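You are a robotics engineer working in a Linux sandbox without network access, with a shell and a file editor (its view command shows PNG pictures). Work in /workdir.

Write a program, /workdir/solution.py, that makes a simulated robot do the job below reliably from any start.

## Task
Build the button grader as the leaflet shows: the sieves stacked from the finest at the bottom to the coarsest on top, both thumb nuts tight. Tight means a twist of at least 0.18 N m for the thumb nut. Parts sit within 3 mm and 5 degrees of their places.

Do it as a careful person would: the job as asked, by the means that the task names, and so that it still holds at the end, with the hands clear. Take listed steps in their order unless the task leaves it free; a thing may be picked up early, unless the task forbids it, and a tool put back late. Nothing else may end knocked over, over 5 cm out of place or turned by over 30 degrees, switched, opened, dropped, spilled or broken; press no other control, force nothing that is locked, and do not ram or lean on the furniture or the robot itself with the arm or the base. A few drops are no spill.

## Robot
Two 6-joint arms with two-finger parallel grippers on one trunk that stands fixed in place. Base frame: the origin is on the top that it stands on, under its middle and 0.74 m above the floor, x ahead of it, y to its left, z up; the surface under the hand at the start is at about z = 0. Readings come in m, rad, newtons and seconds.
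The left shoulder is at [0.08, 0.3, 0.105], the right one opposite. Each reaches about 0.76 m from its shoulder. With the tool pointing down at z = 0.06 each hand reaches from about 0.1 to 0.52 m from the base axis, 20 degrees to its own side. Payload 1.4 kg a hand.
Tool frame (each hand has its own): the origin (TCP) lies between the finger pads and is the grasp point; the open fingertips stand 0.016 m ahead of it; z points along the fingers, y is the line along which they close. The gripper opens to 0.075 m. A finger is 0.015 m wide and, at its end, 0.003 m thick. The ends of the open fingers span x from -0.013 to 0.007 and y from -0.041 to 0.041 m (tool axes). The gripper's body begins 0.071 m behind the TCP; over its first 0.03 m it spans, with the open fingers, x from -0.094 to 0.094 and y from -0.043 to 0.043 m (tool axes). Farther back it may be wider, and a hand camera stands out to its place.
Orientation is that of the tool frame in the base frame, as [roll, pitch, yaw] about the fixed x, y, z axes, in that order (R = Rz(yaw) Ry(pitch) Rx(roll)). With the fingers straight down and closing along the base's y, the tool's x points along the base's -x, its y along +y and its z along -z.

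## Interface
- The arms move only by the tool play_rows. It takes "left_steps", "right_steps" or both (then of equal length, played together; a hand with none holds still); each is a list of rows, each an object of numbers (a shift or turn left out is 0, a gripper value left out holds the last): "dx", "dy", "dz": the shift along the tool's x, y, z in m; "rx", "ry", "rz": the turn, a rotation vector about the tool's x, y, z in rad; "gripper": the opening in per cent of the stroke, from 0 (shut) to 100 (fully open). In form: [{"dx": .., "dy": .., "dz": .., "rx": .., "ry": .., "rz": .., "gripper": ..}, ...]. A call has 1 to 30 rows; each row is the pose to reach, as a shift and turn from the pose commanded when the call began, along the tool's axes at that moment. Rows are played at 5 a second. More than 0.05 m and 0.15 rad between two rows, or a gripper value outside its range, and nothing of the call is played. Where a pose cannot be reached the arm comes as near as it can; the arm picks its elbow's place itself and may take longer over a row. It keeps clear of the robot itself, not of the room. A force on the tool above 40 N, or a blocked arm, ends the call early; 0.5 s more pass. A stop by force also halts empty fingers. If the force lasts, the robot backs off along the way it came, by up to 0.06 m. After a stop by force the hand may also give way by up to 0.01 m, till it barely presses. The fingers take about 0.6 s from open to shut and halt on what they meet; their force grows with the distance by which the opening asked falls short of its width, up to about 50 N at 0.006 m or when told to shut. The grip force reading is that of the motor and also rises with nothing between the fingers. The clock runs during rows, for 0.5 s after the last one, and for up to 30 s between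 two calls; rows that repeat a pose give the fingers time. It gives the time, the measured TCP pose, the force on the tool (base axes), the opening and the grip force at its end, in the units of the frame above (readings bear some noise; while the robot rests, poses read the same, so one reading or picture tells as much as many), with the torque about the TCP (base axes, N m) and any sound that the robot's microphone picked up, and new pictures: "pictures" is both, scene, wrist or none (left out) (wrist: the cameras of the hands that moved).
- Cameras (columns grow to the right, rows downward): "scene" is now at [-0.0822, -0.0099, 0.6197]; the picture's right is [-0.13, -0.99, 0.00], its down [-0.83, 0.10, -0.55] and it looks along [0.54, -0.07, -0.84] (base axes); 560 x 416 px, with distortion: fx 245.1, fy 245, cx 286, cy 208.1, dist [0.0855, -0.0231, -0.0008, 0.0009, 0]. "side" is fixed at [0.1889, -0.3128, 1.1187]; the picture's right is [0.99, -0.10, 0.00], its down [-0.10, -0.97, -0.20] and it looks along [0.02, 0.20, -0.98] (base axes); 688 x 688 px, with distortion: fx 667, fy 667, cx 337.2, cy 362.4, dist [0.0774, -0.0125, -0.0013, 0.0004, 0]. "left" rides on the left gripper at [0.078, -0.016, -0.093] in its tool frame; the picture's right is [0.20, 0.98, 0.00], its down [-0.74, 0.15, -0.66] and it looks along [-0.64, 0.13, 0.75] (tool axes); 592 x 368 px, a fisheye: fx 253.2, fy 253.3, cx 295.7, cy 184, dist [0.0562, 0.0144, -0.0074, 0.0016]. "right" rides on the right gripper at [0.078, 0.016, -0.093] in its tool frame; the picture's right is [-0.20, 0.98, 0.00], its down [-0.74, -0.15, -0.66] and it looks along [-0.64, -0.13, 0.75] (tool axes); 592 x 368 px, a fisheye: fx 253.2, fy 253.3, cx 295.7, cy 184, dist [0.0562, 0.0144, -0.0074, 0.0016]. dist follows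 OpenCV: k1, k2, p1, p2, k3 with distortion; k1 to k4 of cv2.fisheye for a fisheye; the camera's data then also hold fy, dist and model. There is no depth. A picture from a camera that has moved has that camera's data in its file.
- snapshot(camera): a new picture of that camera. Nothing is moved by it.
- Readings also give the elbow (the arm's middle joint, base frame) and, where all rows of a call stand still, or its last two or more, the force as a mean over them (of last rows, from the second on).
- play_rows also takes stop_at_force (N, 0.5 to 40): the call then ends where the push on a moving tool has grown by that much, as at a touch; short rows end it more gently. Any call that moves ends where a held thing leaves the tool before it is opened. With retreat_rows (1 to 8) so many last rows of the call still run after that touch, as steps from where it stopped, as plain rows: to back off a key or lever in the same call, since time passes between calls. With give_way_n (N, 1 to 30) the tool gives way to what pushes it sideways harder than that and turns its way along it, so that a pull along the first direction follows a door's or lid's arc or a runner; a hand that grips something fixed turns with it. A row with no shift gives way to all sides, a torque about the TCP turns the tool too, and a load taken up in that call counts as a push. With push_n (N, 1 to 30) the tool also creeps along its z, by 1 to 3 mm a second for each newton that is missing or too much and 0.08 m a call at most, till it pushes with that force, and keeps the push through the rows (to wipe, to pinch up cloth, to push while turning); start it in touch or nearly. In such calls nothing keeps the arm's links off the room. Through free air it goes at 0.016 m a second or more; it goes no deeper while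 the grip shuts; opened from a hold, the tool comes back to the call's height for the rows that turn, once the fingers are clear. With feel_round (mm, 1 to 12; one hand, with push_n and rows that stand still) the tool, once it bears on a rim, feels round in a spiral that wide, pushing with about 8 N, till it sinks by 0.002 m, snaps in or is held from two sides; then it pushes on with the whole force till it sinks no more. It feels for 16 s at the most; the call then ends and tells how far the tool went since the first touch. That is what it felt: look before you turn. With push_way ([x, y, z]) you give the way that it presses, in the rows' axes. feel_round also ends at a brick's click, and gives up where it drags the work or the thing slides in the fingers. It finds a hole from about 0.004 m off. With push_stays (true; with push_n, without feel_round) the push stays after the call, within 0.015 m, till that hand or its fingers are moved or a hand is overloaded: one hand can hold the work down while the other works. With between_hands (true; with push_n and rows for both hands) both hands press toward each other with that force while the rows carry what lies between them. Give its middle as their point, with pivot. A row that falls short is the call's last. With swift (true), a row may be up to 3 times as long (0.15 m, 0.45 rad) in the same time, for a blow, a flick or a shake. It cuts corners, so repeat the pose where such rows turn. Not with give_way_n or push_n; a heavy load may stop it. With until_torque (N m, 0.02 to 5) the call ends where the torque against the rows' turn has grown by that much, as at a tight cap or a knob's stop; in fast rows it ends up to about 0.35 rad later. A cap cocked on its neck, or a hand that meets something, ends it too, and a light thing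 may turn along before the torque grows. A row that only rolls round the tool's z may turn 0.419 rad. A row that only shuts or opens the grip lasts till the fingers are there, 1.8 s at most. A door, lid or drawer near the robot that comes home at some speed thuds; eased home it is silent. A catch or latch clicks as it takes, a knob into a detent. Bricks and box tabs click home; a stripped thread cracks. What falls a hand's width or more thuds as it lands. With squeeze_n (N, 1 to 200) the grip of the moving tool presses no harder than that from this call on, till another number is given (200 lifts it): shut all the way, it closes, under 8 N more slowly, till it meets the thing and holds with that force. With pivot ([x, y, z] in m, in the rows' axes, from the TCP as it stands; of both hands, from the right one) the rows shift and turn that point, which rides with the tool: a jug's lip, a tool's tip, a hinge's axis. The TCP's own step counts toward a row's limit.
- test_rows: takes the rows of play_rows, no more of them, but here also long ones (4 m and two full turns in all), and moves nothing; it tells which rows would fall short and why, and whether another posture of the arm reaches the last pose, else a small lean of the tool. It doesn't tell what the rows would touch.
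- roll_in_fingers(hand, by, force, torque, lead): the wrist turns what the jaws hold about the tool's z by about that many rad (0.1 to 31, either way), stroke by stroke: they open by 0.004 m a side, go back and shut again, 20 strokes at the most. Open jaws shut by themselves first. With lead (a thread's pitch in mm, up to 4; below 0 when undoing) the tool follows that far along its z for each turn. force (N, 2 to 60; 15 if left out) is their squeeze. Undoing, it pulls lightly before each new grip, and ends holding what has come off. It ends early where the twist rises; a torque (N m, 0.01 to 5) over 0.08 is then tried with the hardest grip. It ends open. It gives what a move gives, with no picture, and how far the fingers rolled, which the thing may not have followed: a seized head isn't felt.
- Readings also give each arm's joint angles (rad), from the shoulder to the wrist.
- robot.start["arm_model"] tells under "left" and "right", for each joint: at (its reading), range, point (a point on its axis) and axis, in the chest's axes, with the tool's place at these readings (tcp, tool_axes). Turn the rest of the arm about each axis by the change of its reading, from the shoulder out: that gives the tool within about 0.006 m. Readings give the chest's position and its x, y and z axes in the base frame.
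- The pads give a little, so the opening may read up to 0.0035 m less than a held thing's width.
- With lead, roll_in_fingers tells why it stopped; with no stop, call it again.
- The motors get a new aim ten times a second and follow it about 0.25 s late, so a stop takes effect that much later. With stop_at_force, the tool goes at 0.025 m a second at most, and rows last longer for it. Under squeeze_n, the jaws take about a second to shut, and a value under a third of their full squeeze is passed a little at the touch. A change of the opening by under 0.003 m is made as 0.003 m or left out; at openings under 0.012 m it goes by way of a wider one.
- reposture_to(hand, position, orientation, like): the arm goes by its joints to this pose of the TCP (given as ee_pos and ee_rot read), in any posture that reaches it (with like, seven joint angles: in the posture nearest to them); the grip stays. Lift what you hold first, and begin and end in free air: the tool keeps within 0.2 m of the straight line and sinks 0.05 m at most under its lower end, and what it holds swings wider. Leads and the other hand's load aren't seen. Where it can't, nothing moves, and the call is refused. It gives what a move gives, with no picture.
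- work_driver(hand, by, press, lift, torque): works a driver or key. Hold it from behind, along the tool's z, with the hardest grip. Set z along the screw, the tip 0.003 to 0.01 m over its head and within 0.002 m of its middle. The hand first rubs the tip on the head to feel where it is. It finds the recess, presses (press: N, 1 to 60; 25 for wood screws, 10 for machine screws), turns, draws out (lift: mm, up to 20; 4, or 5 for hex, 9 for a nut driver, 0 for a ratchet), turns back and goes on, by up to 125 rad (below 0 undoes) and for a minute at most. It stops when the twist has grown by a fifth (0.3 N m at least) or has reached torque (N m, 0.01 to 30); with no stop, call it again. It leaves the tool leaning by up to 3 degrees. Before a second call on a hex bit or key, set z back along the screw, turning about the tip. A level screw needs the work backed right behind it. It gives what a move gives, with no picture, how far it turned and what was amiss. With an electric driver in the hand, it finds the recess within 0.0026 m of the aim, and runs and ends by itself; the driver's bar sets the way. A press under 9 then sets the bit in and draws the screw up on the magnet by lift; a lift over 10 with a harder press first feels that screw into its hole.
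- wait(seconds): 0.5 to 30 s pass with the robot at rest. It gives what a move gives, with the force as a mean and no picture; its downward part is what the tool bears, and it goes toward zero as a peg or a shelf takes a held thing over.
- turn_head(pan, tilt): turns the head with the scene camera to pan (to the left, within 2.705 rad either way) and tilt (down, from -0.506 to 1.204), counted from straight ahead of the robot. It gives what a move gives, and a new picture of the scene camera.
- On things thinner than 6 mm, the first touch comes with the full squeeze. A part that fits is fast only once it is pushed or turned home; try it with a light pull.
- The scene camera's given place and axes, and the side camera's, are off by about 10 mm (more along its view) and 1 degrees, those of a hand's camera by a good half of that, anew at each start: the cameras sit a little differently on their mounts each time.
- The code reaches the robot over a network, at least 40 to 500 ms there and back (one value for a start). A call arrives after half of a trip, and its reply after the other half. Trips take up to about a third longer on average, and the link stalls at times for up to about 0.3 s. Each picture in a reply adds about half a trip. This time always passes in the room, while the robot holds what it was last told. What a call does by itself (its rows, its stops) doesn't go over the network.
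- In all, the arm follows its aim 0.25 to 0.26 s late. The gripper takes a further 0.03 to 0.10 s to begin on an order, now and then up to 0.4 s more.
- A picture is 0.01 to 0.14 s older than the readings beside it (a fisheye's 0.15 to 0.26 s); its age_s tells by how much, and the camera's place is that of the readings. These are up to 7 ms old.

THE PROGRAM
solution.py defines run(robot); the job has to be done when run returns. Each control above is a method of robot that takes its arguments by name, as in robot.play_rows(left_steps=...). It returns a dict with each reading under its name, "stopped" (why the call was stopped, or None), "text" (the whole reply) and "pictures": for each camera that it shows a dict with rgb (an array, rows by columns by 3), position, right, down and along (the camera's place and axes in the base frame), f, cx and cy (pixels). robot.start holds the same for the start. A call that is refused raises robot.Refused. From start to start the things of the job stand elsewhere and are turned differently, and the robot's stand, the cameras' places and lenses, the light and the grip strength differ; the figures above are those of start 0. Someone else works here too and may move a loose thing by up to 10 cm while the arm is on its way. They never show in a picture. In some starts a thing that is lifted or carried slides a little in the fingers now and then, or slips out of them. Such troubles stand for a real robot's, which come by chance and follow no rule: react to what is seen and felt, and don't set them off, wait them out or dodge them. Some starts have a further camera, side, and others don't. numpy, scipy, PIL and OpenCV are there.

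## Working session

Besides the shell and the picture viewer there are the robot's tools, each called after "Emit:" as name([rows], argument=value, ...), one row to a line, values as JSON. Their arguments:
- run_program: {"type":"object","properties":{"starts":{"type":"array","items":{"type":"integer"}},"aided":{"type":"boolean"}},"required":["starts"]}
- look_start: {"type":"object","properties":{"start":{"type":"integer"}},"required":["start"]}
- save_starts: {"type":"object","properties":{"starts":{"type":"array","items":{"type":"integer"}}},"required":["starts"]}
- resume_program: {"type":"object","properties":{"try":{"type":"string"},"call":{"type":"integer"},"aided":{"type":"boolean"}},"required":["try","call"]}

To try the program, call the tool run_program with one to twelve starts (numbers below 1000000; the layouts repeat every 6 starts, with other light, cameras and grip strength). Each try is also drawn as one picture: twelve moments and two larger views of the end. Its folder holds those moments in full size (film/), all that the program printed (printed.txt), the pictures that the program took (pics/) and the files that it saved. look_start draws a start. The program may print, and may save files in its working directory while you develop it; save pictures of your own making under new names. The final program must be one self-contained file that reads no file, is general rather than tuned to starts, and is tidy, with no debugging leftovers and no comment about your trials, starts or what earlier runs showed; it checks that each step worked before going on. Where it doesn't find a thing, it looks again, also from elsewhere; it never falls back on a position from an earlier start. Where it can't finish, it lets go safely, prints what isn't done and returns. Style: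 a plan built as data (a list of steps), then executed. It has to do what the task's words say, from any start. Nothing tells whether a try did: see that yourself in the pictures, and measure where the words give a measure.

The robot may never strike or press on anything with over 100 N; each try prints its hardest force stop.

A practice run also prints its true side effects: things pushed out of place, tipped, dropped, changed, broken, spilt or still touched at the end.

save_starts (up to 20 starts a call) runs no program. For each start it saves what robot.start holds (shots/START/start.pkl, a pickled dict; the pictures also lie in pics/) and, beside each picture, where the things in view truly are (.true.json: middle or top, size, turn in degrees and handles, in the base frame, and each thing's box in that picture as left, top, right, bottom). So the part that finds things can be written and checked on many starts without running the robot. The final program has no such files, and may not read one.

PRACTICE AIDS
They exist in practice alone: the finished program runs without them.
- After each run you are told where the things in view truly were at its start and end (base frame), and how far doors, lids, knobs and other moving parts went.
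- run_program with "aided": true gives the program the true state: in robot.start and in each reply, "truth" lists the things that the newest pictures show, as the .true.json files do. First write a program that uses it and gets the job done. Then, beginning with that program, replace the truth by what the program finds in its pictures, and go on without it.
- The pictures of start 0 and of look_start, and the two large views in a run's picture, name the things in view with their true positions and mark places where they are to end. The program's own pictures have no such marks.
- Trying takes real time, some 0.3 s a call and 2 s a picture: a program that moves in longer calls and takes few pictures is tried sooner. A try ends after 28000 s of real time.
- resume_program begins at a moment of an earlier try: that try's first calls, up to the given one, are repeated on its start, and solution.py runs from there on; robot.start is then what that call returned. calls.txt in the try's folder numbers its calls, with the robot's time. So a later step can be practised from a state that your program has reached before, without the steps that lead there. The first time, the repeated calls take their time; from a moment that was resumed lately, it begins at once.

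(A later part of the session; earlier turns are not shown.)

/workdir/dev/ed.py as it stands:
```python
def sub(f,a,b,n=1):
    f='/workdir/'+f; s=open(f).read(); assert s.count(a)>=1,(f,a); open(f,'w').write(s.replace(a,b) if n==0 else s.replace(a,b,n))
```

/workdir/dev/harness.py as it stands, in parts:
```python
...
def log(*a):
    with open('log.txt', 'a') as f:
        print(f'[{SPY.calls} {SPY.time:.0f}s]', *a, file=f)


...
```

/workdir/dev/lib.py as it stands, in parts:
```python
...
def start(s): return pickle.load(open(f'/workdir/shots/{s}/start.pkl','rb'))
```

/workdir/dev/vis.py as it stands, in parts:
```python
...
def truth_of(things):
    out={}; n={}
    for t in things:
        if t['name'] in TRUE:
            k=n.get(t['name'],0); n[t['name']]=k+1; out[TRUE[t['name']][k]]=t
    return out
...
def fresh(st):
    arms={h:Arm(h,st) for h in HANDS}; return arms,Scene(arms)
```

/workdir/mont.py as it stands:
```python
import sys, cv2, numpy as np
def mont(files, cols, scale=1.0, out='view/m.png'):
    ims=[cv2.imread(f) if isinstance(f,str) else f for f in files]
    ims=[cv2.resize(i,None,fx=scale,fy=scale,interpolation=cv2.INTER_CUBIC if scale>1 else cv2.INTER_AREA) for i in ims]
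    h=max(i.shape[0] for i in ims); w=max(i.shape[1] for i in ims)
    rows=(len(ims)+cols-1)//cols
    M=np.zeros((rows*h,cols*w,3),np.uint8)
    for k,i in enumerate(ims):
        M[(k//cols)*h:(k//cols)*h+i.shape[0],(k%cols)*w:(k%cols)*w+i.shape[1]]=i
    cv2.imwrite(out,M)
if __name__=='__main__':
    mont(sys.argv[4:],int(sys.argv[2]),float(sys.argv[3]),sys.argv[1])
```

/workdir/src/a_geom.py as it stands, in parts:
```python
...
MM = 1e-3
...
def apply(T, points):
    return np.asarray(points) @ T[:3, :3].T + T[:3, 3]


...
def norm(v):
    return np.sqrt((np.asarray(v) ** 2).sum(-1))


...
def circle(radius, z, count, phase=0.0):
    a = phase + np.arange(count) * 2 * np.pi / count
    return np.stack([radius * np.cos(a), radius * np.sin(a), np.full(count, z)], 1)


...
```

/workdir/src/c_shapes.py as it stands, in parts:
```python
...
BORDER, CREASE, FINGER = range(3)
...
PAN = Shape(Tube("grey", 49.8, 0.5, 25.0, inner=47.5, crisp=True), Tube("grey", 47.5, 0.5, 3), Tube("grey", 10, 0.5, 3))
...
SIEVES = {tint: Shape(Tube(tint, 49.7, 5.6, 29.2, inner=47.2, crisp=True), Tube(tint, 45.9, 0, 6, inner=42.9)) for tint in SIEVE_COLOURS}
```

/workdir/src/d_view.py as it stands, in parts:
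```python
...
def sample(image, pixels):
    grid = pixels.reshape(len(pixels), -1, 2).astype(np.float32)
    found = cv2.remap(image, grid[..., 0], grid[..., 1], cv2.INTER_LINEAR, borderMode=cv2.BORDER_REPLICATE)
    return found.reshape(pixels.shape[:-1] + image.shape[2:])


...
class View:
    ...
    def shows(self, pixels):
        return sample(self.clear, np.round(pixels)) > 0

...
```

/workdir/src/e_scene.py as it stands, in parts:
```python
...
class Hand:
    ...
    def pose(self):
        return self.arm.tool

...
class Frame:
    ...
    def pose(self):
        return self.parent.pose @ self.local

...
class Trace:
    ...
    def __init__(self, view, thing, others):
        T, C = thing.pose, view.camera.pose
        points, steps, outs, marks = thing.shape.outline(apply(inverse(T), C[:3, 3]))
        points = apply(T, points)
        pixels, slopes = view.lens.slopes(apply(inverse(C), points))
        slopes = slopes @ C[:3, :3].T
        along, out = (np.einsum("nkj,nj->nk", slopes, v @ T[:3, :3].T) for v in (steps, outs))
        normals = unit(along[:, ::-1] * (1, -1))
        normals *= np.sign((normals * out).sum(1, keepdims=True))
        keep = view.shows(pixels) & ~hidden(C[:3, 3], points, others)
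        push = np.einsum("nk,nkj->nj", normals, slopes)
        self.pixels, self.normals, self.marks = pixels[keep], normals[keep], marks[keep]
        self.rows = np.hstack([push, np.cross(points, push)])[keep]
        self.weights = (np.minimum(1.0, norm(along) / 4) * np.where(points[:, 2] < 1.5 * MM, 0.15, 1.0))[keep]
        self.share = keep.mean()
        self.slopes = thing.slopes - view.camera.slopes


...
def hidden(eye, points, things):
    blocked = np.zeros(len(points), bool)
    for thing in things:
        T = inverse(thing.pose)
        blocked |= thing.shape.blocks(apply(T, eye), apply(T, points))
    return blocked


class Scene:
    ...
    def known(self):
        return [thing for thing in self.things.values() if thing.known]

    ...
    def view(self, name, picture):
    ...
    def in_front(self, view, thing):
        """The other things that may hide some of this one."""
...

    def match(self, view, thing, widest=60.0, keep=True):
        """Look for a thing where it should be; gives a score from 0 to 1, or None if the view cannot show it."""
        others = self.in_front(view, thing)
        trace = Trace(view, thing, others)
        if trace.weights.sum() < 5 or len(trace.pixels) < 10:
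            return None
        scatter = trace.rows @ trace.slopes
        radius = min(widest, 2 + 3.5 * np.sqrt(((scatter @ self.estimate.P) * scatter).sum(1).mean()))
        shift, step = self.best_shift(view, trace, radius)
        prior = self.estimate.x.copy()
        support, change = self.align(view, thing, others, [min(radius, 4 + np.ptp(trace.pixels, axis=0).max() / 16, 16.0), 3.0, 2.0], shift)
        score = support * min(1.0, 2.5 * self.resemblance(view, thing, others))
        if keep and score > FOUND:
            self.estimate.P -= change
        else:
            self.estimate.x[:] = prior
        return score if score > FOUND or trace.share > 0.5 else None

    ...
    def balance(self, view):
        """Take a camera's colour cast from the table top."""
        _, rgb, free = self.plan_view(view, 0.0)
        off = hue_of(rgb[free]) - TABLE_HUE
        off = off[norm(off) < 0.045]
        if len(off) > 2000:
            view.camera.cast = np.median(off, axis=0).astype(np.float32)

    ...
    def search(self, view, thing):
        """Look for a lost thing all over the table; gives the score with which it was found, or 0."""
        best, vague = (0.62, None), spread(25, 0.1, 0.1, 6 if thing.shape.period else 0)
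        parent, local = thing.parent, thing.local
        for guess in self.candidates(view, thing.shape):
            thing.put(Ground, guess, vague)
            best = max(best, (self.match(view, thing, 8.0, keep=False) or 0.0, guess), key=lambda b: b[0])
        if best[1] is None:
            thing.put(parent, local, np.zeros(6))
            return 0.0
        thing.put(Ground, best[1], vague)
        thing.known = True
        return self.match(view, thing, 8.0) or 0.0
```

```bash
cd /workdir; cat dev/harness.py dev/t3.py dev/rl.py dev/vis.py dev/lib.py dev/t6.py dev/sh.py; cat lg.sh
```

```text
# ================================================================ development harness
import io, pickle, time, traceback, os, glob
np.set_printoptions(precision=1, suppress=True, linewidth=220, floatmode="fixed")
TRUE = {'grader base': 'base', 'catch pan': 'pan', 'sieve': 'sieve', 'grader lid': 'lid', 'clamp bar': 'bar', 'rubber washer': 'washer', 'thumb nut': 'nut'}
G = globals()


def _names():
    out = {k: v for k, v in G.items() if isinstance(v, (type, Shape)) and (isinstance(v, Shape) or v.__module__ == Shape.__module__)}
    out.update({'sieve ' + k: v for k, v in SIEVES.items()})
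    return out


def freeze(obj):
    names = {id(v): k for k, v in _names().items()}

    class P(pickle.Pickler):
        def persistent_id(self, o):
            return 'robot' if isinstance(o, Spy) else names.get(id(o))
    f = io.BytesIO()
    P(f).dump(obj)
    return f.getvalue()


def thaw(data, robot=None):
    names = {**_names(), 'robot': robot}

    class U(pickle.Unpickler):
        def persistent_load(self, k):
            return names[k]
    w = U(io.BytesIO(data)).load()
    for hand in w.scene.hands.values():
        hand.arm.offset, hand.arm.play = w.scene.estimate.x[hand.offset], w.scene.estimate.x[hand.play]
    return w


class Spy:
    def __init__(self, robot, calls=0):
        self.robot, self.start, self.Refused = robot, robot.start, robot.Refused
        self.calls, self.truth, self.time, self.pics, self.worker, self.trail = calls, [], 0.0, 0, None, []

    def __getattr__(self, name):
        def call(**kw):
            self.calls += 1
            reply = getattr(self.robot, name)(**kw)
            self.time = reply.get('time', self.time)
            self.trail.append((self.calls, name, kw,
                               {k: v for k, v in reply.items() if k not in ('pictures', 'text', 'truth')}))
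            if reply.get('stopped'):
                log('STOPPED', reply['stopped'])
            if reply.get('sound'):
                log('SOUND', reply['sound'])
            if name == 'snapshot':
                self.pics += 1
                self.truth = reply.get('truth') or []
                if CONFIG.get('keep', True):
                    pic = reply['pictures'][kw['camera']]
                    with open('looks.pkl', 'ab') as f:
                        pickle.dump(dict(call=self.calls, cam=kw['camera'], pic={k: v for k, v in pic.items() if k != 'rgb'},
                                         png=cv2.imencode('.png', pic['rgb'][..., ::-1])[1], truth=self.truth, state=freeze(self.worker)), f)
            return reply
        return call


def log(*a):
    with open('log.txt', 'a') as f:
        print(f'[{SPY.calls} {SPY.time:.0f}s]', *a, file=f)


def say(*a):
    log(*a)
    print(f'[{SPY.calls}]', *a)


def true_of(thing):
    kind = 'sieve' if thing.name in SIEVES else thing.name.split()[0]
    c = apply(thing.pose, UP * thing.shape.height / 2)
    some = [t for t in SPY.truth if TRUE.get(t['name']) == kind]
    return (min(some, key=lambda t: norm(c - t['centre'])), c) if some else (None, c)


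def err_of(thing):
    t, c = true_of(thing)
    if t is None:
        return '-'
    e = f"{(c - t['centre']) * 1000} tilt {lean_of(thing.pose) / DEG:.1f}/{t['tilt']}"
    return e + (f" yaw {wrap(yaw_of(thing.pose) / DEG - t['yaw'], 180):.1f}" if thing.shape.period else '')


def show(a):
    if isinstance(a, np.ndarray) and a.shape == (6,):
        return np.r_[a[:3] * 1000, a[3:] / DEG]
    return round(float(a), 2) if isinstance(a, (float, np.floating)) else a


def note(self, *what):
    log('  ', *map(show, what))


def look(self, *names, _look=Worker.look, **kw):
    scores = _look(self, *names, **kw)
    focus = [a.held for a in self.arms.values() if a.held] + [self.base] + ([FOCUS[0]] if FOCUS else [])
    log('   look', *names, ' '.join(f'{t.name}:{s:.2f}' for t, s in scores.items() if t in focus or s < 0.6), '|', *(f'{t.name} {err_of(t)};' for t in dict.fromkeys(focus) if t.known))
    return scores


def pick(self, thing, *a, _pick=Worker.pick, **kw):
    FOCUS[:] = [thing]
    return _pick(self, thing, *a, **kw)


def follow(self, arm, path, *a, _follow=Body.follow, **kw):
    q, lag = arm.joints, arm.lag
    _follow(self, arm, path, *a, **kw)
    if CONFIG.get('joints'):
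        log('     want', np.round((path[-1] - q) / DEG, 2).tolist(), 'over', np.round((arm.joints - path[-1]) / DEG, 2).tolist(),
            'lag', np.round(lag / DEG, 2).tolist(), np.round(arm.lag / DEG, 2).tolist())


Body.follow = follow
FOCUS = []
Worker.note, Worker.look, Worker.pick = note, look, pick


def steps_from(worker, first, last):
    for k, step in list(enumerate(PLAN))[first:last]:
        pickle.dump((k, freeze(worker)), open(f'ck_{SPY.calls}.pkl', 'wb'))
        say(f'STEP {k} {step[0]} t={SPY.time:.0f} pics={SPY.pics} cpu={time.process_time():.0f}')
        yield step


def run(robot):
    global SPY
    first = 0
    if CONFIG.get('resume'):
        folder, call = CONFIG['resume']
        SPY = Spy(robot, call)
        first, data = pickle.load(open(f'/workdir/runs/{folder}/ck_{call}.pkl', 'rb'))
        worker = thaw(data, SPY)
    else:
        SPY = Spy(robot)
        worker = Worker(SPY)
    SPY.worker = worker
    try:
        if 'experiment' in G:
            return experiment(worker)
        execute(worker, steps_from(worker, first, CONFIG.get('last')))
        pickle.dump((CONFIG.get('last'), freeze(worker)), open(f'ck_{SPY.calls}.pkl', 'wb'))
        say(f'END t={SPY.time:.0f} pics={SPY.pics} cpu={time.process_time():.0f}')
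    except Exception:
        say(traceback.format_exc()[-900:])
    finally:
        pickle.dump(SPY.trail, open('trail.pkl', 'wb'))
from vis import *
import time
ims=[]
for s in range(20):
    st=start(s); arms,sc=fresh(st); t0=time.time()
    tr=truth_of(json.load(open(f'shots/{s}/pics/000_scene.true.json'))['things'])
    v=sc.view('scene',st['pictures']['scene']); sc.balance(v)
    sco=sc.observe(v,True); e=errs(sc,tr)
    print(s,round(time.time()-t0,1),v.camera.cast*100,' '.join(f"{t.name[:3]}:{norm(e[t.name]):.0f}/{(sco[t] or 0)*100:.0f}" if t.known else f'{t.name[:3]}:--' for t in sc.things.values()))
    if s in (0,4): ims.append(overlay(sc,v,st['pictures']['scene']['rgb'],1.6))
mont(ims,2,1,'view/a.png')
from vis import *
import io, time
_h=open('/workdir/dev/harness.py').read()
import lib
_ns=vars(lib); _ns['CONFIG']={}
exec(compile(_h[:_h.index('def log(')],'harness','exec'),_ns)
thaw,freeze=_ns['thaw'],_ns['freeze']
def ck(run,call): return thaw(pickle.load(open(f'/workdir/runs/{run}/ck_{call}.pkl','rb'))[1])
def looks(run):
    out={}
    with open(f'/workdir/runs/{run}/looks.pkl','rb') as f:
        while True:
            try: d=pickle.load(f)
            except EOFError: break
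            out[d['call']]=d
    return out
def trail(run): return pickle.load(open(f'/workdir/runs/{run}/trail.pkl','rb'))
def pic_of(run,d):
    if 'png' in d: return dict(d['pic'],rgb=cv2.imdecode(d['png'],1)[...,::-1].copy())
    fs=[f for f in sorted(glob.glob(f'/workdir/runs/{run}/pics/*.png')) if '/000_' not in f and '026_scene' not in f]
    return dict(d['pic'],rgb=cv2.imread(fs[sorted(looks(run)).index(d['call'])])[...,::-1].copy())
    fs=glob.glob(f"/workdir/runs/{run}/pics/{d['call']:03d}_{d['cam']}.png")
    return dict(d['pic'],rgb=cv2.imread(fs[0])[...,::-1].copy())
def replay(run,call,zoom=2,gamma=0.8,observe=True,L=None):
    d=(L or looks(run))[call]; w=thaw(d['state']); p=pic_of(run,d); v=w.scene.view(d['cam'],p)
    sc=w.scene.observe(v) if observe else {}
    return w,v,p,sc,overlay(w.scene,v,p['rgb'],zoom,gamma=gamma)
from lib import *
from mont import mont
TRUE={'grader base':['base'],'catch pan':['pan'],'sieve':list(SIEVE_COLOURS),'grader lid':['lid'],'clamp bar':['bar'],'rubber washer':['washer 1','washer 2'],'thumb nut':['nut 1','nut 2']}
def truth_of(things):
    out={}; n={}
    for t in things:
        if t['name'] in TRUE:
            k=n.get(t['name'],0); n[t['name']]=k+1; out[TRUE[t['name']][k]]=t
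    return out
def true_pose(t): return flat(t['centre'][0],t['centre'][1],t['foot_top_z'][0],t['yaw']*DEG)
def errs(scene,tr):
    o={}
    for t in scene.known():
        c=apply(t.pose,UP*t.shape.height/2)
        o[t.name]=min([(c-v['centre'])*1000 for k,v in tr.items() if k.split()[0]==t.name.split()[0]],key=norm,default=np.zeros(3))
    return o
def overlay(scene,view,rgb,zoom=2,mask=True,things=None,gamma=1.0):
    im=(255*(rgb[...,::-1]/255)**gamma).astype(np.uint8); im=cv2.resize(im,None,fx=zoom,fy=zoom,interpolation=cv2.INTER_CUBIC)
    if mask:
        c,_=cv2.findContours(cv2.resize(view.clear,None,fx=zoom,fy=zoom,interpolation=cv2.INTER_NEAREST),cv2.RETR_LIST,cv2.CHAIN_APPROX_NONE); cv2.drawContours(im,c,-1,(255,0,255),1)
    for t in things or scene.known():
        tr=Trace(view,t,scene.in_front(view,t) if isinstance(t,Thing) else [])
        if len(tr.pixels)==0: continue
        off,ok=view.edges(tr.pixels,tr.normals,tr.marks,2.0); ok=((ok>0)&(np.abs(off)<1.2)).any(1)
        for p,k,m in zip(tr.pixels,ok,tr.marks[:,7]): cv2.circle(im,tuple(np.round((p+0.5)*zoom-0.5).astype(int).tolist()),1,((255,255,0) if m==1 else (0,255,0)) if k else (0,0,255),-1)
    return im
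def fresh(st):
    arms={h:Arm(h,st) for h in HANDS}; return arms,Scene(arms)
import glob, pickle, json, sys, os
sys.path.insert(0,'/workdir')
for _f in sorted(glob.glob('/workdir/src/*.py')): exec(compile(open(_f).read(),_f,'exec'))
np.set_printoptions(precision=2,suppress=True,linewidth=200)
def start(s): return pickle.load(open(f'/workdir/shots/{s}/start.pkl','rb'))
from rl import *
# re-fit logged looks with the held part loosened; error of held part relative to the base
run=sys.argv[1]; L=looks(run); ims=[]; show=list(map(int,sys.argv[2:])); E=[]
for c,d in L.items():
    w=thaw(d['state']); held=[a.held for a in w.arms.values() if a.held]
    if not held or d['cam']=='scene': continue
    t=held[0]; t.loosen(spread(2,2,2,0.5)); w.base.loosen(spread(1.5,0,0,0.5))
    p=pic_of(run,d); v=w.scene.view(d['cam'],p)
    sc={x.name:w.scene.match(v,x) for x in [w.base]+[x for x in w.scene.known() if x.parent is w.base]+[t]}
    tr=truth_of(d['truth']); cen=apply(t.pose,UP*(t.shape.height+0.0005)/2)
    tt=min(d['truth'],key=lambda x:norm(cen-x['centre']))
    e=(cen-tt['centre']-(w.base.pose[:3,3]-np.array(tr['base']['centre'])*(1,1,0)))*1000 if 'base' in tr else np.zeros(3)
    E.append(e); print(c,t.name,e,'tilt',round(lean_of(t.pose)/DEG,1),tt['tilt'],{k:round(float(s or -1),2) for k,s in sc.items()})
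    if c in show: ims.append(overlay(w.scene,v,p['rgb'],1.6,gamma=0.8))
print(np.mean(E,0),np.std(E,0))
if ims: mont(ims,2,1,'/workdir/view/m.png')
from rl import *
run=sys.argv[1]; L=looks(run); ims=[]
z=float(os.environ.get('Z',1.6))
for c in map(int,sys.argv[2:]):
    w,v,p,sc,im=replay(run,c,zoom=z,L=L); cv2.putText(im,str(c),(10,30),0,1,(0,255,255),2); ims.append(im)
    held=[a.held for a in w.arms.values() if a.held]
    print(c,{t.name:round(s,2) for t,s in sc.items()})
    for t in L[c]['truth']:
        if any(norm(np.array(t['centre'])-h.pose[:3,3])<0.03 for h in held): print('   ',t['name'],t['centre'],t['tilt'],t['foot_top_z'],'est',held[0].pose[:3,3]*1000)
mont(ims,int(os.environ.get('C',2)),1.0,'/workdir/view/m.png')
#!/bin/sh
# lg.sh RUN [from,to] : condensed log
sed -n "${2:-1,\$}p" /workdir/runs/$1/log.txt | sed -E 's/ +/ /g' | cut -c1-${W:-260}
```

```bash
cd /workdir; PYTHONPATH=dev python3 dev/t3.py; ls dev; cat dev/ed.py dev/e3.py
```

```text
base.py
cam0.py
campose.pkl
campose.py
cams.pkl
col.py
dims.py
dims2.py
e1.py
e2.py
e3.py
ed.py
errfit.py
finger.pkl
finger_ba.py
fr2.py
fric.py
gauge.py
gauge2.py
harness.py
kin0.py
lib.py
mv0.py
plot.py
rl.py
sh.py
src_bak1
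t1.py
t2.py
t3.py
t4.py
t5.py
t6.py
trk0.py
vis.py
x1.py
xlib.py
z_exp_old.py
def sub(f,a,b,n=1):
    f='/workdir/'+f; s=open(f).read(); assert s.count(a)>=1,(f,a); open(f,'w').write(s.replace(a,b) if n==0 else s.replace(a,b,n))
def run(robot):
    x=X(robot); b,L,R=x.b,x.L,x.R
    try:
        P=np.array([0.268,0.030,0.237]); h=-52*DEG
        def nut(tag,*cams):
            tr=x.snap(tag,'left',*cams); return x.near(tr,'thumb nut',L.tool[:3,3]),x.near(tr,'grader base',P)
        b.grip(L,0.05); t,g=nut('s')
        for s in range(30):
            G=grasp_at(np.array(t['centre'])+[0,0,0.001],h+42*DEG,35*DEG); P=np.array(t['centre'])
            a0=wrap(yaw_of(G)-yaw_of(L.tool)) if 0 else (42*DEG-wrap(np.arctan2(L.tool[1,2],L.tool[0,2])-h))
            b.follow(L,L.reach(np.array([about(P,-a)@G for a in np.linspace(a0,0,8)]),near=True)[0]); b.settle(L,G,1.5*MM,2*DEG,tries=2)
            b.grip(L,0,5); T=raised(L.tool,-0.001)
            path=L.reach(np.array([about(P,-a*DEG)@T for a in range(6,85,6)]),near=True)[0]
            b.follow(L,path,0.8); tq=L.torque[2]; F=L.force; miss=turn_of(L.tool[:3,:3]@(about(P,-84*DEG)@T)[:3,:3].T)/DEG; st=b.stopped
            b.play({'left':np.array([L.motors]*2)}); b.grip(L,0.05); t,g=nut('opened'); print(s,st,t['centre'],t['yaw'],t['tilt'],'base',g['centre'][:2],g['yaw'],F,round(tq,2),miss)
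            if t['centre'][2]<0.2: break
    finally: x.save()Traceback (most recent call last):
  File "/workdir/dev/t3.py", line 1, in <module>
    from vis import *
  File "/workdir/dev/vis.py", line 1, in <module>
    from lib import *
  File "/workdir/dev/lib.py", line 3, in <module>
    for _f in sorted(glob.glob('/workdir/src/*.py')): exec(compile(open(_f).read(),_f,'exec'))
                                                      ~~~~^^^^^^^^^^^^^^^^^^^^^^^^^^^^^^^^^^^^
  File "/workdir/src/a_geom.py", line 3, in <module>
    import cv2
ModuleNotFoundError: No module named 'cv2'
```

View /workdir/start0/pics/000_scene.png

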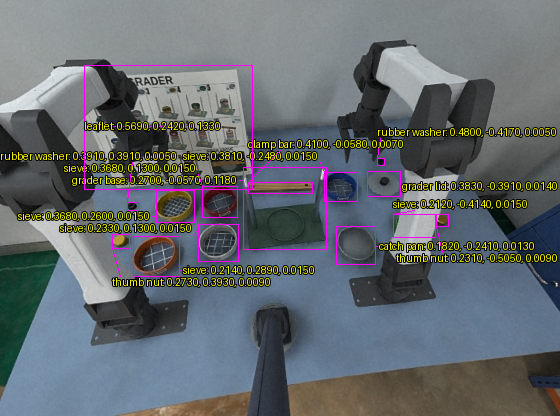

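```bash
cd /workdir; python3 dev/t3.py
```

```text
0 3.0 [ 0.42 -1.13] bas:-- yel:20/83 gre:-- whi:18/65 blu:22/78 ora:20/89 red:22/78 bar:22/96 lid:21/100 pan:22/79 nut:19/99 nut:-- was:21/83 was:--
1 3.0 [-0.74  0.59] bas:-- yel:14/71 gre:12/77 whi:386/78 blu:13/71 ora:12/83 red:13/71 bar:13/100 lid:12/98 pan:364/68 nut:11/100 nut:14/100 was:12/75 was:--
2 3.0 [ 0.71 -1.53] bas:24/65 yel:25/65 gre:-- whi:23/63 blu:30/69 ora:23/74 red:25/76 bar:30/93 lid:29/100 pan:24/73 nut:24/100 nut:-- was:26/69 was:--
3 3.0 [-0.07  0.71] bas:6/72 yel:9/77 gre:2/66 whi:396/75 blu:5/76 ora:10/85 red:7/84 bar:6/99 lid:5/100 pan:3/78 nut:9/100 nut:-- was:8/86 was:--
4 2.9 [-0.02 -0.93] bas:17/66 yel:11/82 gre:-- whi:14/63 blu:28/71 ora:-- red:13/69 bar:20/79 lid:30/100 pan:17/74 nut:33/100 nut:-- was:30/67 was:--
5 3.1 [ 0.83 -1.69] bas:4/66 yel:2/87 gre:9/82 whi:368/89 blu:6/85 ora:2/91 red:3/87 bar:5/100 lid:6/100 pan:-- nut:4/100 nut:155/95 was:2/82 was:--
6 2.9 [ 0.56 -0.18] bas:-- yel:10/73 gre:-- whi:371/84 blu:14/76 ora:7/86 red:10/80 bar:12/91 lid:15/100 pan:-- nut:9/100 nut:-- was:10/74 was:--
7 3.0 [ 1.  -1.3] bas:13/64 yel:14/74 gre:-- whi:363/78 blu:20/78 ora:10/85 red:15/82 bar:17/99 lid:20/91 pan:-- nut:14/100 nut:19/97 was:17/78 was:--
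8 2.9 [-0.13  0.66] bas:2/62 yel:3/85 gre:-- whi:-- blu:5/82 ora:3/84 red:3/76 bar:4/100 lid:4/100 pan:2/77 nut:4/100 nut:-- was:4/74 was:--
9 2.9 [-0.48  2.32] bas:-- yel:8/85 gre:9/89 whi:380/89 blu:12/78 ora:7/85 red:9/80 bar:9/96 lid:8/100 pan:-- nut:7/100 nut:-- was:8/87 was:--
10 2.9 [ 1.93 -2.22] bas:18/66 yel:21/77 gre:20/65 whi:18/63 blu:27/75 ora:-- red:20/78 bar:22/88 lid:24/100 pan:18/86 nut:22/98 nut:-- was:22/74 was:--
11 3.1 [ 1.38 -1.27] bas:10/66 yel:7/92 gre:17/85 whi:11/90 blu:12/88 ora:7/93 red:8/78 bar:10/100 lid:13/100 pan:14/79 nut:6/100 nut:-- was:4/82 was:--
12 3.1 [ 0.82 -0.74] bas:15/72 yel:22/87 gre:18/85 whi:359/78 blu:19/75 ora:19/87 red:19/84 bar:20/100 lid:19/100 pan:-- nut:21/100 nut:180/90 was:24/82 was:--
13 3.1 [0.44 0.26] bas:9/68 yel:8/71 gre:17/83 whi:368/71 blu:11/76 ora:8/77 red:9/73 bar:11/96 lid:10/95 pan:-- nut:9/100 nut:10/100 was:9/79 was:--
14 3.1 [ 0.79 -1.15] bas:19/67 yel:-- gre:-- whi:18/63 blu:27/66 ora:17/67 red:20/70 bar:26/75 lid:27/100 pan:19/68 nut:16/100 nut:123/82 was:-- was:--
15 3.1 [ 0.21 -1.31] bas:12/66 yel:11/68 gre:19/71 whi:11/64 blu:20/72 ora:9/77 red:11/70 bar:18/91 lid:20/100 pan:16/70 nut:10/100 nut:-- was:12/75 was:339/64
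16 3.0 [ 1.26 -0.45] bas:20/64 yel:23/84 gre:24/79 whi:24/76 blu:22/77 ora:-- red:21/78 bar:21/85 lid:21/100 pan:23/95 nut:21/100 nut:186/89 was:-- was:--
17 3.0 [ 1.65 -1.17] bas:-- yel:24/82 gre:17/86 whi:364/87 blu:19/76 ora:25/92 red:24/75 bar:22/93 lid:15/100 pan:-- nut:26/100 nut:-- was:26/83 was:--
18 2.9 [ 0.09 -0.68] bas:4/64 yel:5/74 gre:-- whi:373/80 blu:3/74 ora:6/82 red:6/79 bar:5/99 lid:1/100 pan:-- nut:7/100 nut:-- was:-- was:--
19 3.0 [ 0.85 -1.17] bas:-- yel:-- gre:9/74 whi:11/82 blu:3/72 ora:9/76 red:6/70 bar:3/77 lid:4/98 pan:5/68 nut:8/100 nut:12/100 was:-- was:--
```

```bash
cd /workdir; cat > /tmp/c.py <<'E'
import sys; sys.path.insert(0,'/workdir/dev')
from vis import *
ims=[]
for s in (1,5,6,9,17,4):
    st=start(s); rgb=st['pictures']['scene']['rgb']
    ims.append(cv2.resize(rgb[130:300,80:480,::-1],None,fx=2.4,fy=2.4,interpolation=cv2.INTER_CUBIC))
mont(ims,2,1,'view/a.png')
E
python3 /tmp/c.py
```

```text
(no output)
```

View /workdir/view/a.png

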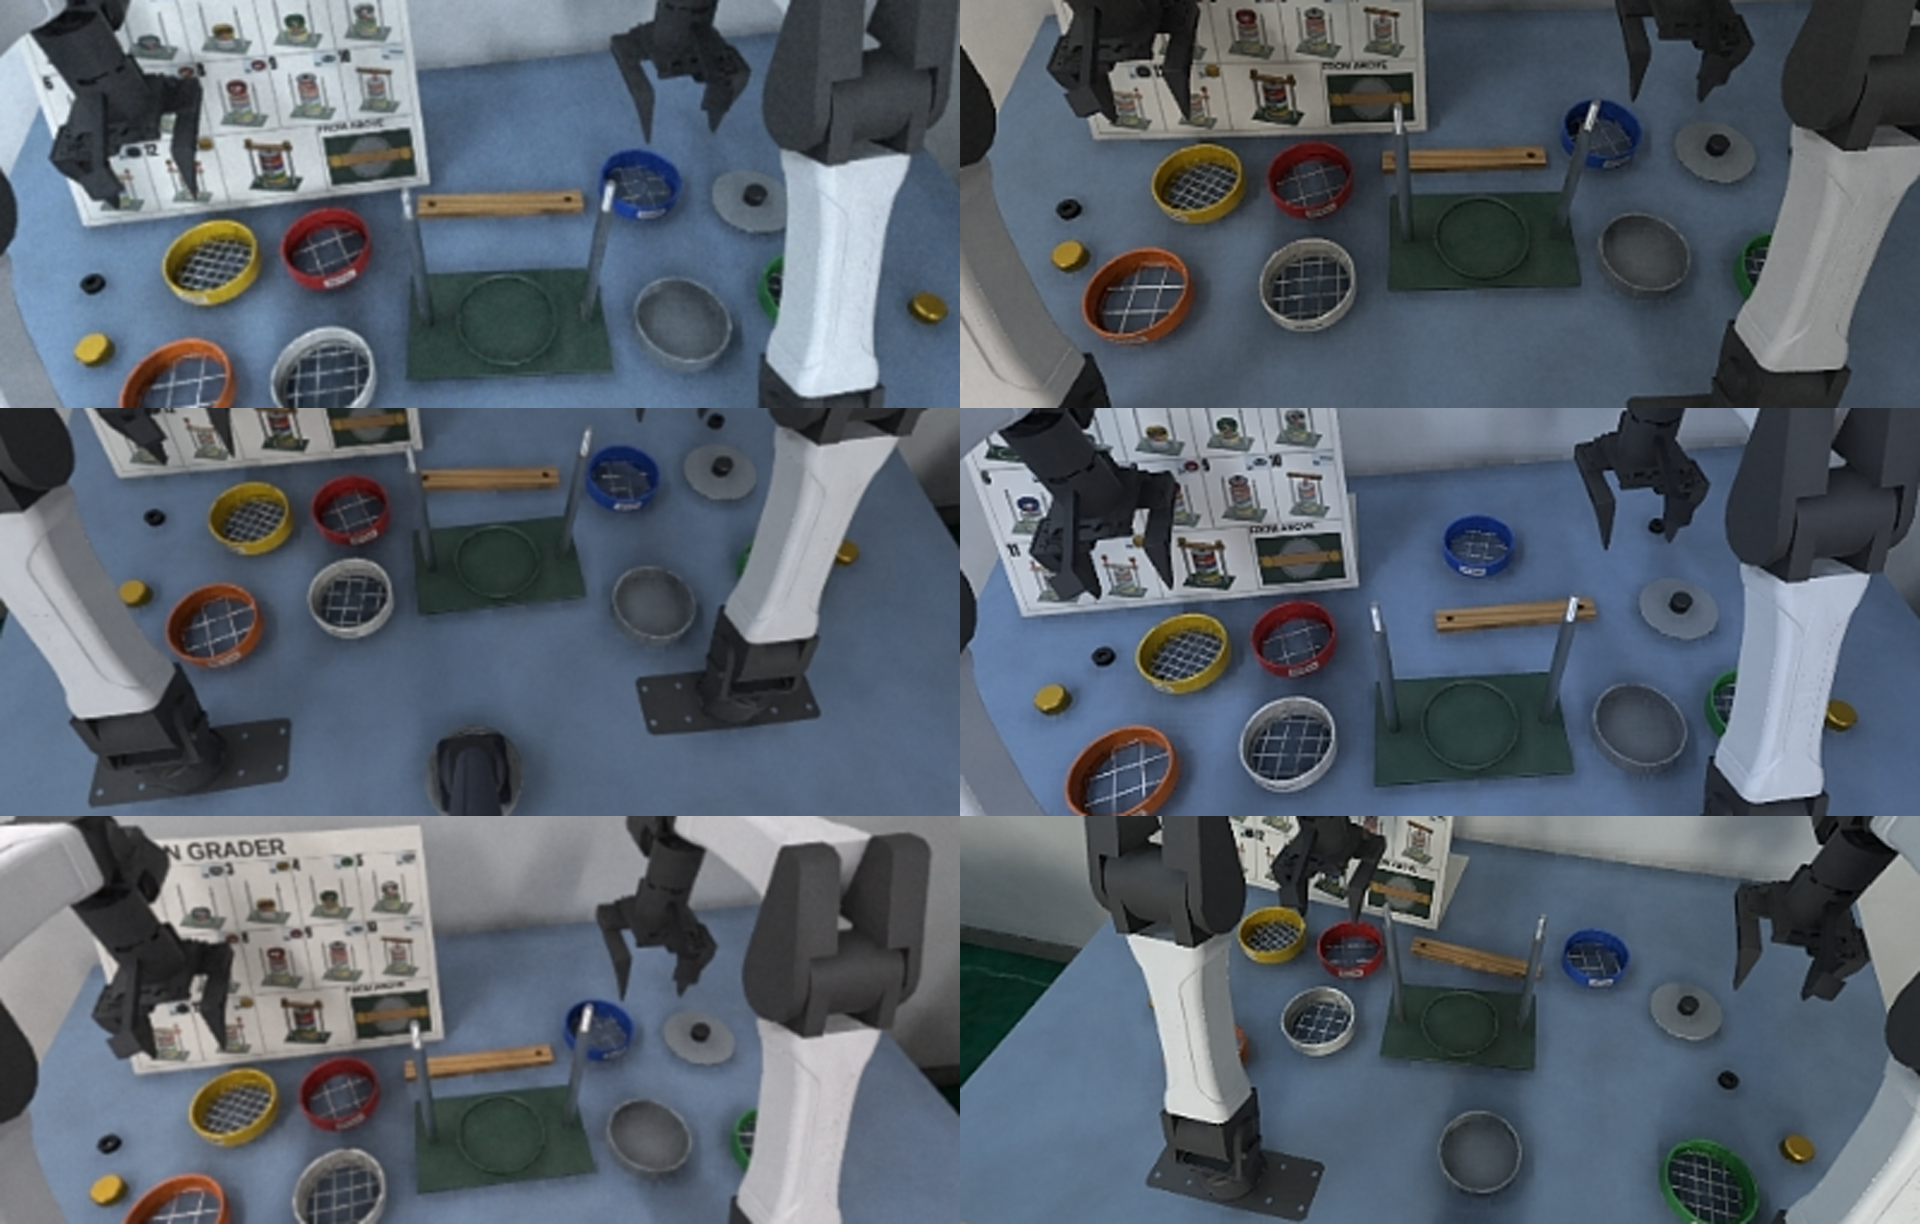

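```bash
cd /workdir; cat > /tmp/c.py <<'E'
import sys; sys.path.insert(0,'/workdir/dev')
from vis import *
R=np.random.default_rng(0); pts=R.uniform(-1,1,(400,2))*0.04; pts=pts[norm(pts)<0.04]
res={}
for s in range(20):
    st=start(s); arms,sc=fresh(st)
    for cam in ('scene','left','right'):
        tr=truth_of(json.load(open(f'shots/{s}/pics/000_{cam}.true.json'))['things'])
        v=sc.view(cam,st['pictures'][cam]); sc.balance(v)
        for t in json.load(open(f'shots/{s}/pics/000_{cam}.true.json'))['things']:
            if t['name'] in ('sieve','catch pan'):
                l,tp,r,b=t['box'] if 'box' in t else [t[k] for k in t if 'box' in k][0]
                if cam!='scene': continue
                c=np.array([(l+r)/2,(tp+b)/2]); px=c+pts/0.04*np.array([r-l,b-tp])*0.25
                if v.shows(px).mean()<0.95: continue
                y=sample(v.rgb,px).sum(-1); y2=sample(cv2.GaussianBlur(v.rgb,(0,0),3),px).sum(-1)
                res.setdefault(t['name'],[]).append((np.std(y-y2)/y.mean()))
for k,v in res.items(): print(k,np.sort(v))
E
python3 /tmp/c.py
```

```text
Traceback (most recent call last):
  File "/tmp/c.py", line 12, in <module>
    l,tp,r,b=t['box'] if 'box' in t else [t[k] for k in t if 'box' in k][0]
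                                         ~~~~~~~~~~~~~~~~~~~~~~~~~~~~~~~^^^
IndexError: list index out of range
```

```bash
cd /workdir; python3 -c "
import json; d=json.load(open('shots/0/pics/000_scene.true.json')); print([k for k in d]); print(d['things'][2])"
```

```text
['time_s', 'things']
{'name': 'sieve', 'centre': [0.368, 0.26, 0.015], 'size': [0.1, 0.1, 0.03], 'yaw': -117.0, 'tilt': 0, 'foot_top_z': [0.0, 0.03], 'box': [156, 190, 194, 222]}
```

```bash
cd /workdir; sed -i "s/l,tp,r,b=t\['box'\] if.*/l,tp,r,b=t.get('box',(0,0,1,1))/" /tmp/c.py; python3 /tmp/c.py
```

```text
catch pan [0.01 0.01 0.01 0.02 0.02 0.02 0.02 0.02 0.02 0.02 0.02 0.02 0.02 0.02 0.02 0.03 0.03 0.03 0.04 0.04]
sieve [0.05 0.07 0.07 0.07 0.08 0.08 0.09 0.09 0.09 0.09 0.09 0.09 0.09 0.09 0.09 0.09 0.1  0.1  0.1  0.1  0.1  0.1  0.11 0.11 0.11 0.11 0.11 0.11 0.11 0.11 0.12 0.12 0.12 0.12 0.12 0.12 0.13 0.13 0.13
 0.13 0.13 0.14 0.14 0.14 0.14 0.14 0.14 0.14 0.14 0.14 0.14 0.15 0.15 0.15 0.15 0.15 0.16 0.16 0.16 0.16 0.16 0.16 0.16 0.16 0.16 0.16 0.16 0.16 0.16 0.16 0.17 0.17 0.17 0.17 0.17 0.18 0.18 0.18
 0.18 0.18 0.18 0.18 0.19 0.19 0.19 0.19 0.19 0.19 0.19 0.2  0.2  0.2  0.2  0.21 0.21 0.21 0.21 0.22 0.23 0.24 0.24 0.25 0.25]
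```

```bash
cd /workdir; cat > /tmp/e.py <<'E'
import sys; sys.path.insert(0,'/workdir/dev')
from ed import sub
sub('src/e_scene.py','''        keep = view.shows(pixels) & ~hidden(C[:3, 3], points, others)
        push = np.einsum("nk,nkj->nj", normals, slopes)
''','''        push = np.einsum("nk,nkj->nj", normals, slopes)
        sharp = (marks[:, 7] != CREASE) | (norm(push) * MM > 0.8)
        keep = sharp & view.shows(pixels) & ~hidden(C[:3, 3], points, others)
''')
sub('src/e_scene.py','self.share = keep.mean()','self.share = keep.sum() / sharp.sum()')
sub('src/e_scene.py','''    def match(self''','''    def has_its_floor(self, view, thing):
        """The pan and the white sieve differ in little but the mesh."""
        if thing.shape not in (PAN, SIEVES["white"]):
            return True
        points = apply(thing.pose, np.vstack([circle(r * MM, 6 * MM, r) for r in (15, 25, 35)]))
        pixels = view.pixels(points)
        seen = view.shows(pixels) & ~hidden(view.camera.pose[:3, 3], points, self.in_front(view, thing) + [thing])
        steps = np.diff(np.log(sample(view.rgb, pixels).sum(-1) + 10))[seen[1:] & seen[:-1]]
        return len(steps) > 15 and (steps.std() < 0.09) == (thing.shape is PAN)

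    def match(self''')
sub('src/e_scene.py','''            best = max(best, (self.match(view, thing, 8.0, keep=False) or 0.0, guess), key=lambda b: b[0])
''','''            if self.has_its_floor(view, thing):
                best = max(best, (self.match(view, thing, 8.0, keep=False) or 0.0, guess), key=lambda b: b[0])
''')
sub('dev/t3.py','''    if s in (0,4)''','''    print(*(f"   {t.name} {t.pose[:2,3]}" for t in sc.known() if norm(e[t.name])>50),end='')
    if s in (0,4)''')
E
python3 /tmp/e.py; python3 dev/t3.py
```

```text
0 2.6 [ 0.42 -1.13] bas:13/82 yel:9/95 gre:14/62 whi:11/94 blu:14/82 ora:9/90 red:12/84 bar:13/100 lid:13/100 pan:15/98 nut:11/100 nut:-- was:-- was:--
1 2.8 [-0.74  0.59] bas:7/83 yel:4/79 gre:16/99 whi:3/98 blu:16/76 ora:3/91 red:5/90 bar:9/97 lid:17/97 pan:8/89 nut:1/100 nut:19/98 was:-- was:--
2 2.7 [ 0.71 -1.53] bas:20/85 yel:19/88 gre:-- whi:17/99 blu:26/82 ora:17/90 red:19/98 bar:21/98 lid:26/100 pan:22/95 nut:17/100 nut:-- was:-- was:--
3 2.8 [-0.07  0.71] bas:8/83 yel:5/88 gre:9/69 whi:6/99 blu:9/82 ora:5/90 red:7/95 bar:9/98 lid:12/100 pan:8/95 nut:4/100 nut:-- was:-- was:--
4 2.7 [-0.02 -0.93] bas:13/89 yel:8/94 gre:22/75 whi:10/97 blu:21/79 ora:-- red:10/85 bar:14/93 lid:23/100 pan:12/92 nut:27/100 nut:-- was:-- was:--
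5 2.8 [ 0.83 -1.69] bas:3/86 yel:6/83 gre:4/98 whi:3/99 blu:2/90 ora:7/93 red:5/97 bar:3/99 lid:3/100 pan:4/98 nut:6/100 nut:-- was:-- was:--
6 2.8 [ 0.56 -0.18] bas:12/81 yel:9/94 gre:-- whi:10/99 blu:16/87 ora:8/97 red:10/92 bar:16/99 lid:17/100 pan:10/97 nut:7/100 nut:-- was:-- was:--
7 2.9 [ 1.  -1.3] bas:11/81 yel:12/88 gre:14/74 whi:8/98 blu:18/90 ora:6/95 red:12/92 bar:15/99 lid:19/89 pan:11/94 nut:9/100 nut:18/97 was:-- was:--
8 2.8 [-0.13  0.66] bas:9/85 yel:13/93 gre:-- whi:10/95 blu:8/88 ora:12/86 red:10/88 bar:15/100 lid:11/100 pan:8/96 nut:11/100 nut:-- was:-- was:--
9 2.8 [-0.48  2.32] bas:20/82 yel:15/93 gre:26/96 whi:17/99 blu:28/78 ora:14/84 red:17/93 bar:22/99 lid:30/100 pan:24/96 nut:16/100 nut:-- was:-- was:--
10 2.8 [ 1.93 -2.22] bas:8/92 yel:9/97 gre:11/82 whi:7/95 blu:16/82 ora:-- red:12/92 bar:10/93 lid:14/100 pan:2/100 nut:14/98 nut:-- was:-- was:--
11 2.8 [ 1.38 -1.27] bas:6/86 yel:1/83 gre:12/91 whi:4/99 blu:8/89 ora:3/91 red:5/83 bar:6/100 lid:8/100 pan:11/98 nut:1/100 nut:-- was:-- was:--
12 2.5 [ 0.82 -0.74] bas:8/82 yel:10/88 gre:13/92 whi:6/98 blu:13/86 ora:8/87 red:8/93 bar:12/100 lid:15/100 pan:10/99 nut:11/100 nut:-- was:-- was:--
13 2.7 [0.44 0.26] bas:5/85 yel:6/87 gre:7/74 whi:6/99 blu:7/84 ora:7/93 red:6/95 bar:7/99 lid:7/94 pan:4/99 nut:6/100 nut:8/100 was:-- was:--
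14 2.6 [ 0.79 -1.15] bas:13/94 yel:10/93 gre:19/77 whi:10/99 blu:21/81 ora:8/93 red:12/95 bar:16/100 lid:23/100 pan:17/95 nut:6/100 nut:-- was:-- was:--
15 2.6 [ 0.21 -1.31] bas:14/88 yel:14/87 gre:22/87 whi:13/99 blu:22/78 ora:11/93 red:14/98 bar:18/97 lid:23/100 pan:19/99 nut:12/100 nut:-- was:-- was:--
16 2.5 [ 1.26 -0.45] bas:20/84 yel:23/88 gre:18/94 whi:22/95 blu:20/94 ora:-- red:21/87 bar:19/92 lid:16/100 pan:16/96 nut:15/100 nut:-- was:-- was:--
17 2.7 [ 1.65 -1.17] bas:20/84 yel:26/90 gre:15/87 whi:23/99 blu:19/88 ora:28/92 red:26/78 bar:22/100 lid:14/100 pan:18/99 nut:29/100 nut:-- was:-- was:--
18 2.5 [ 0.09 -0.68] bas:6/87 yel:7/92 gre:-- whi:6/99 blu:5/86 ora:8/89 red:8/88 bar:2/97 lid:3/100 pan:8/96 nut:9/100 nut:-- was:-- was:--
19 2.6 [ 0.85 -1.17] bas:4/84 yel:2/95 gre:12/98 whi:3/98 blu:8/78 ora:2/92 red:2/96 bar:6/100 lid:9/98 pan:8/98 nut:1/100 nut:10/100 was:-- was:--
```

```bash
cd /workdir; sed -i 's/if trace.weights.sum() < 5 or/if trace.weights.sum() < 3.5 or/' src/e_scene.py; python3 dev/t3.py | sed -E 's/.*(nut:[^ ]* nut:.*)/\1/'
```

```text
nut:11/100 nut:-- was:11/100 was:--
nut:2/100 nut:18/98 was:5/100 was:233/80
nut:18/100 nut:-- was:19/100 was:--
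nut:3/100 nut:-- was:13/100 was:3/100
nut:28/100 nut:-- was:25/100 was:192/75
nut:6/100 nut:-- was:7/100 was:297/79
nut:6/100 nut:-- was:7/100 was:--
nut:9/100 nut:18/97 was:12/100 was:--
nut:10/100 nut:-- was:10/100 was:313/77
nut:16/100 nut:-- was:17/100 was:344/68
nut:15/98 nut:-- was:14/100 was:--
nut:2/100 nut:-- was:1/100 was:302/69
nut:11/100 nut:-- was:11/100 was:285/69
nut:6/100 nut:8/100 was:8/100 was:202/64
nut:6/100 nut:-- was:8/100 was:--
nut:12/100 nut:-- was:14/100 was:--
nut:16/100 nut:-- was:18/100 was:202/91
nut:29/100 nut:-- was:31/100 was:--
nut:9/100 nut:-- was:10/100 was:--
nut:1/100 nut:10/100 was:3/100 was:--
```

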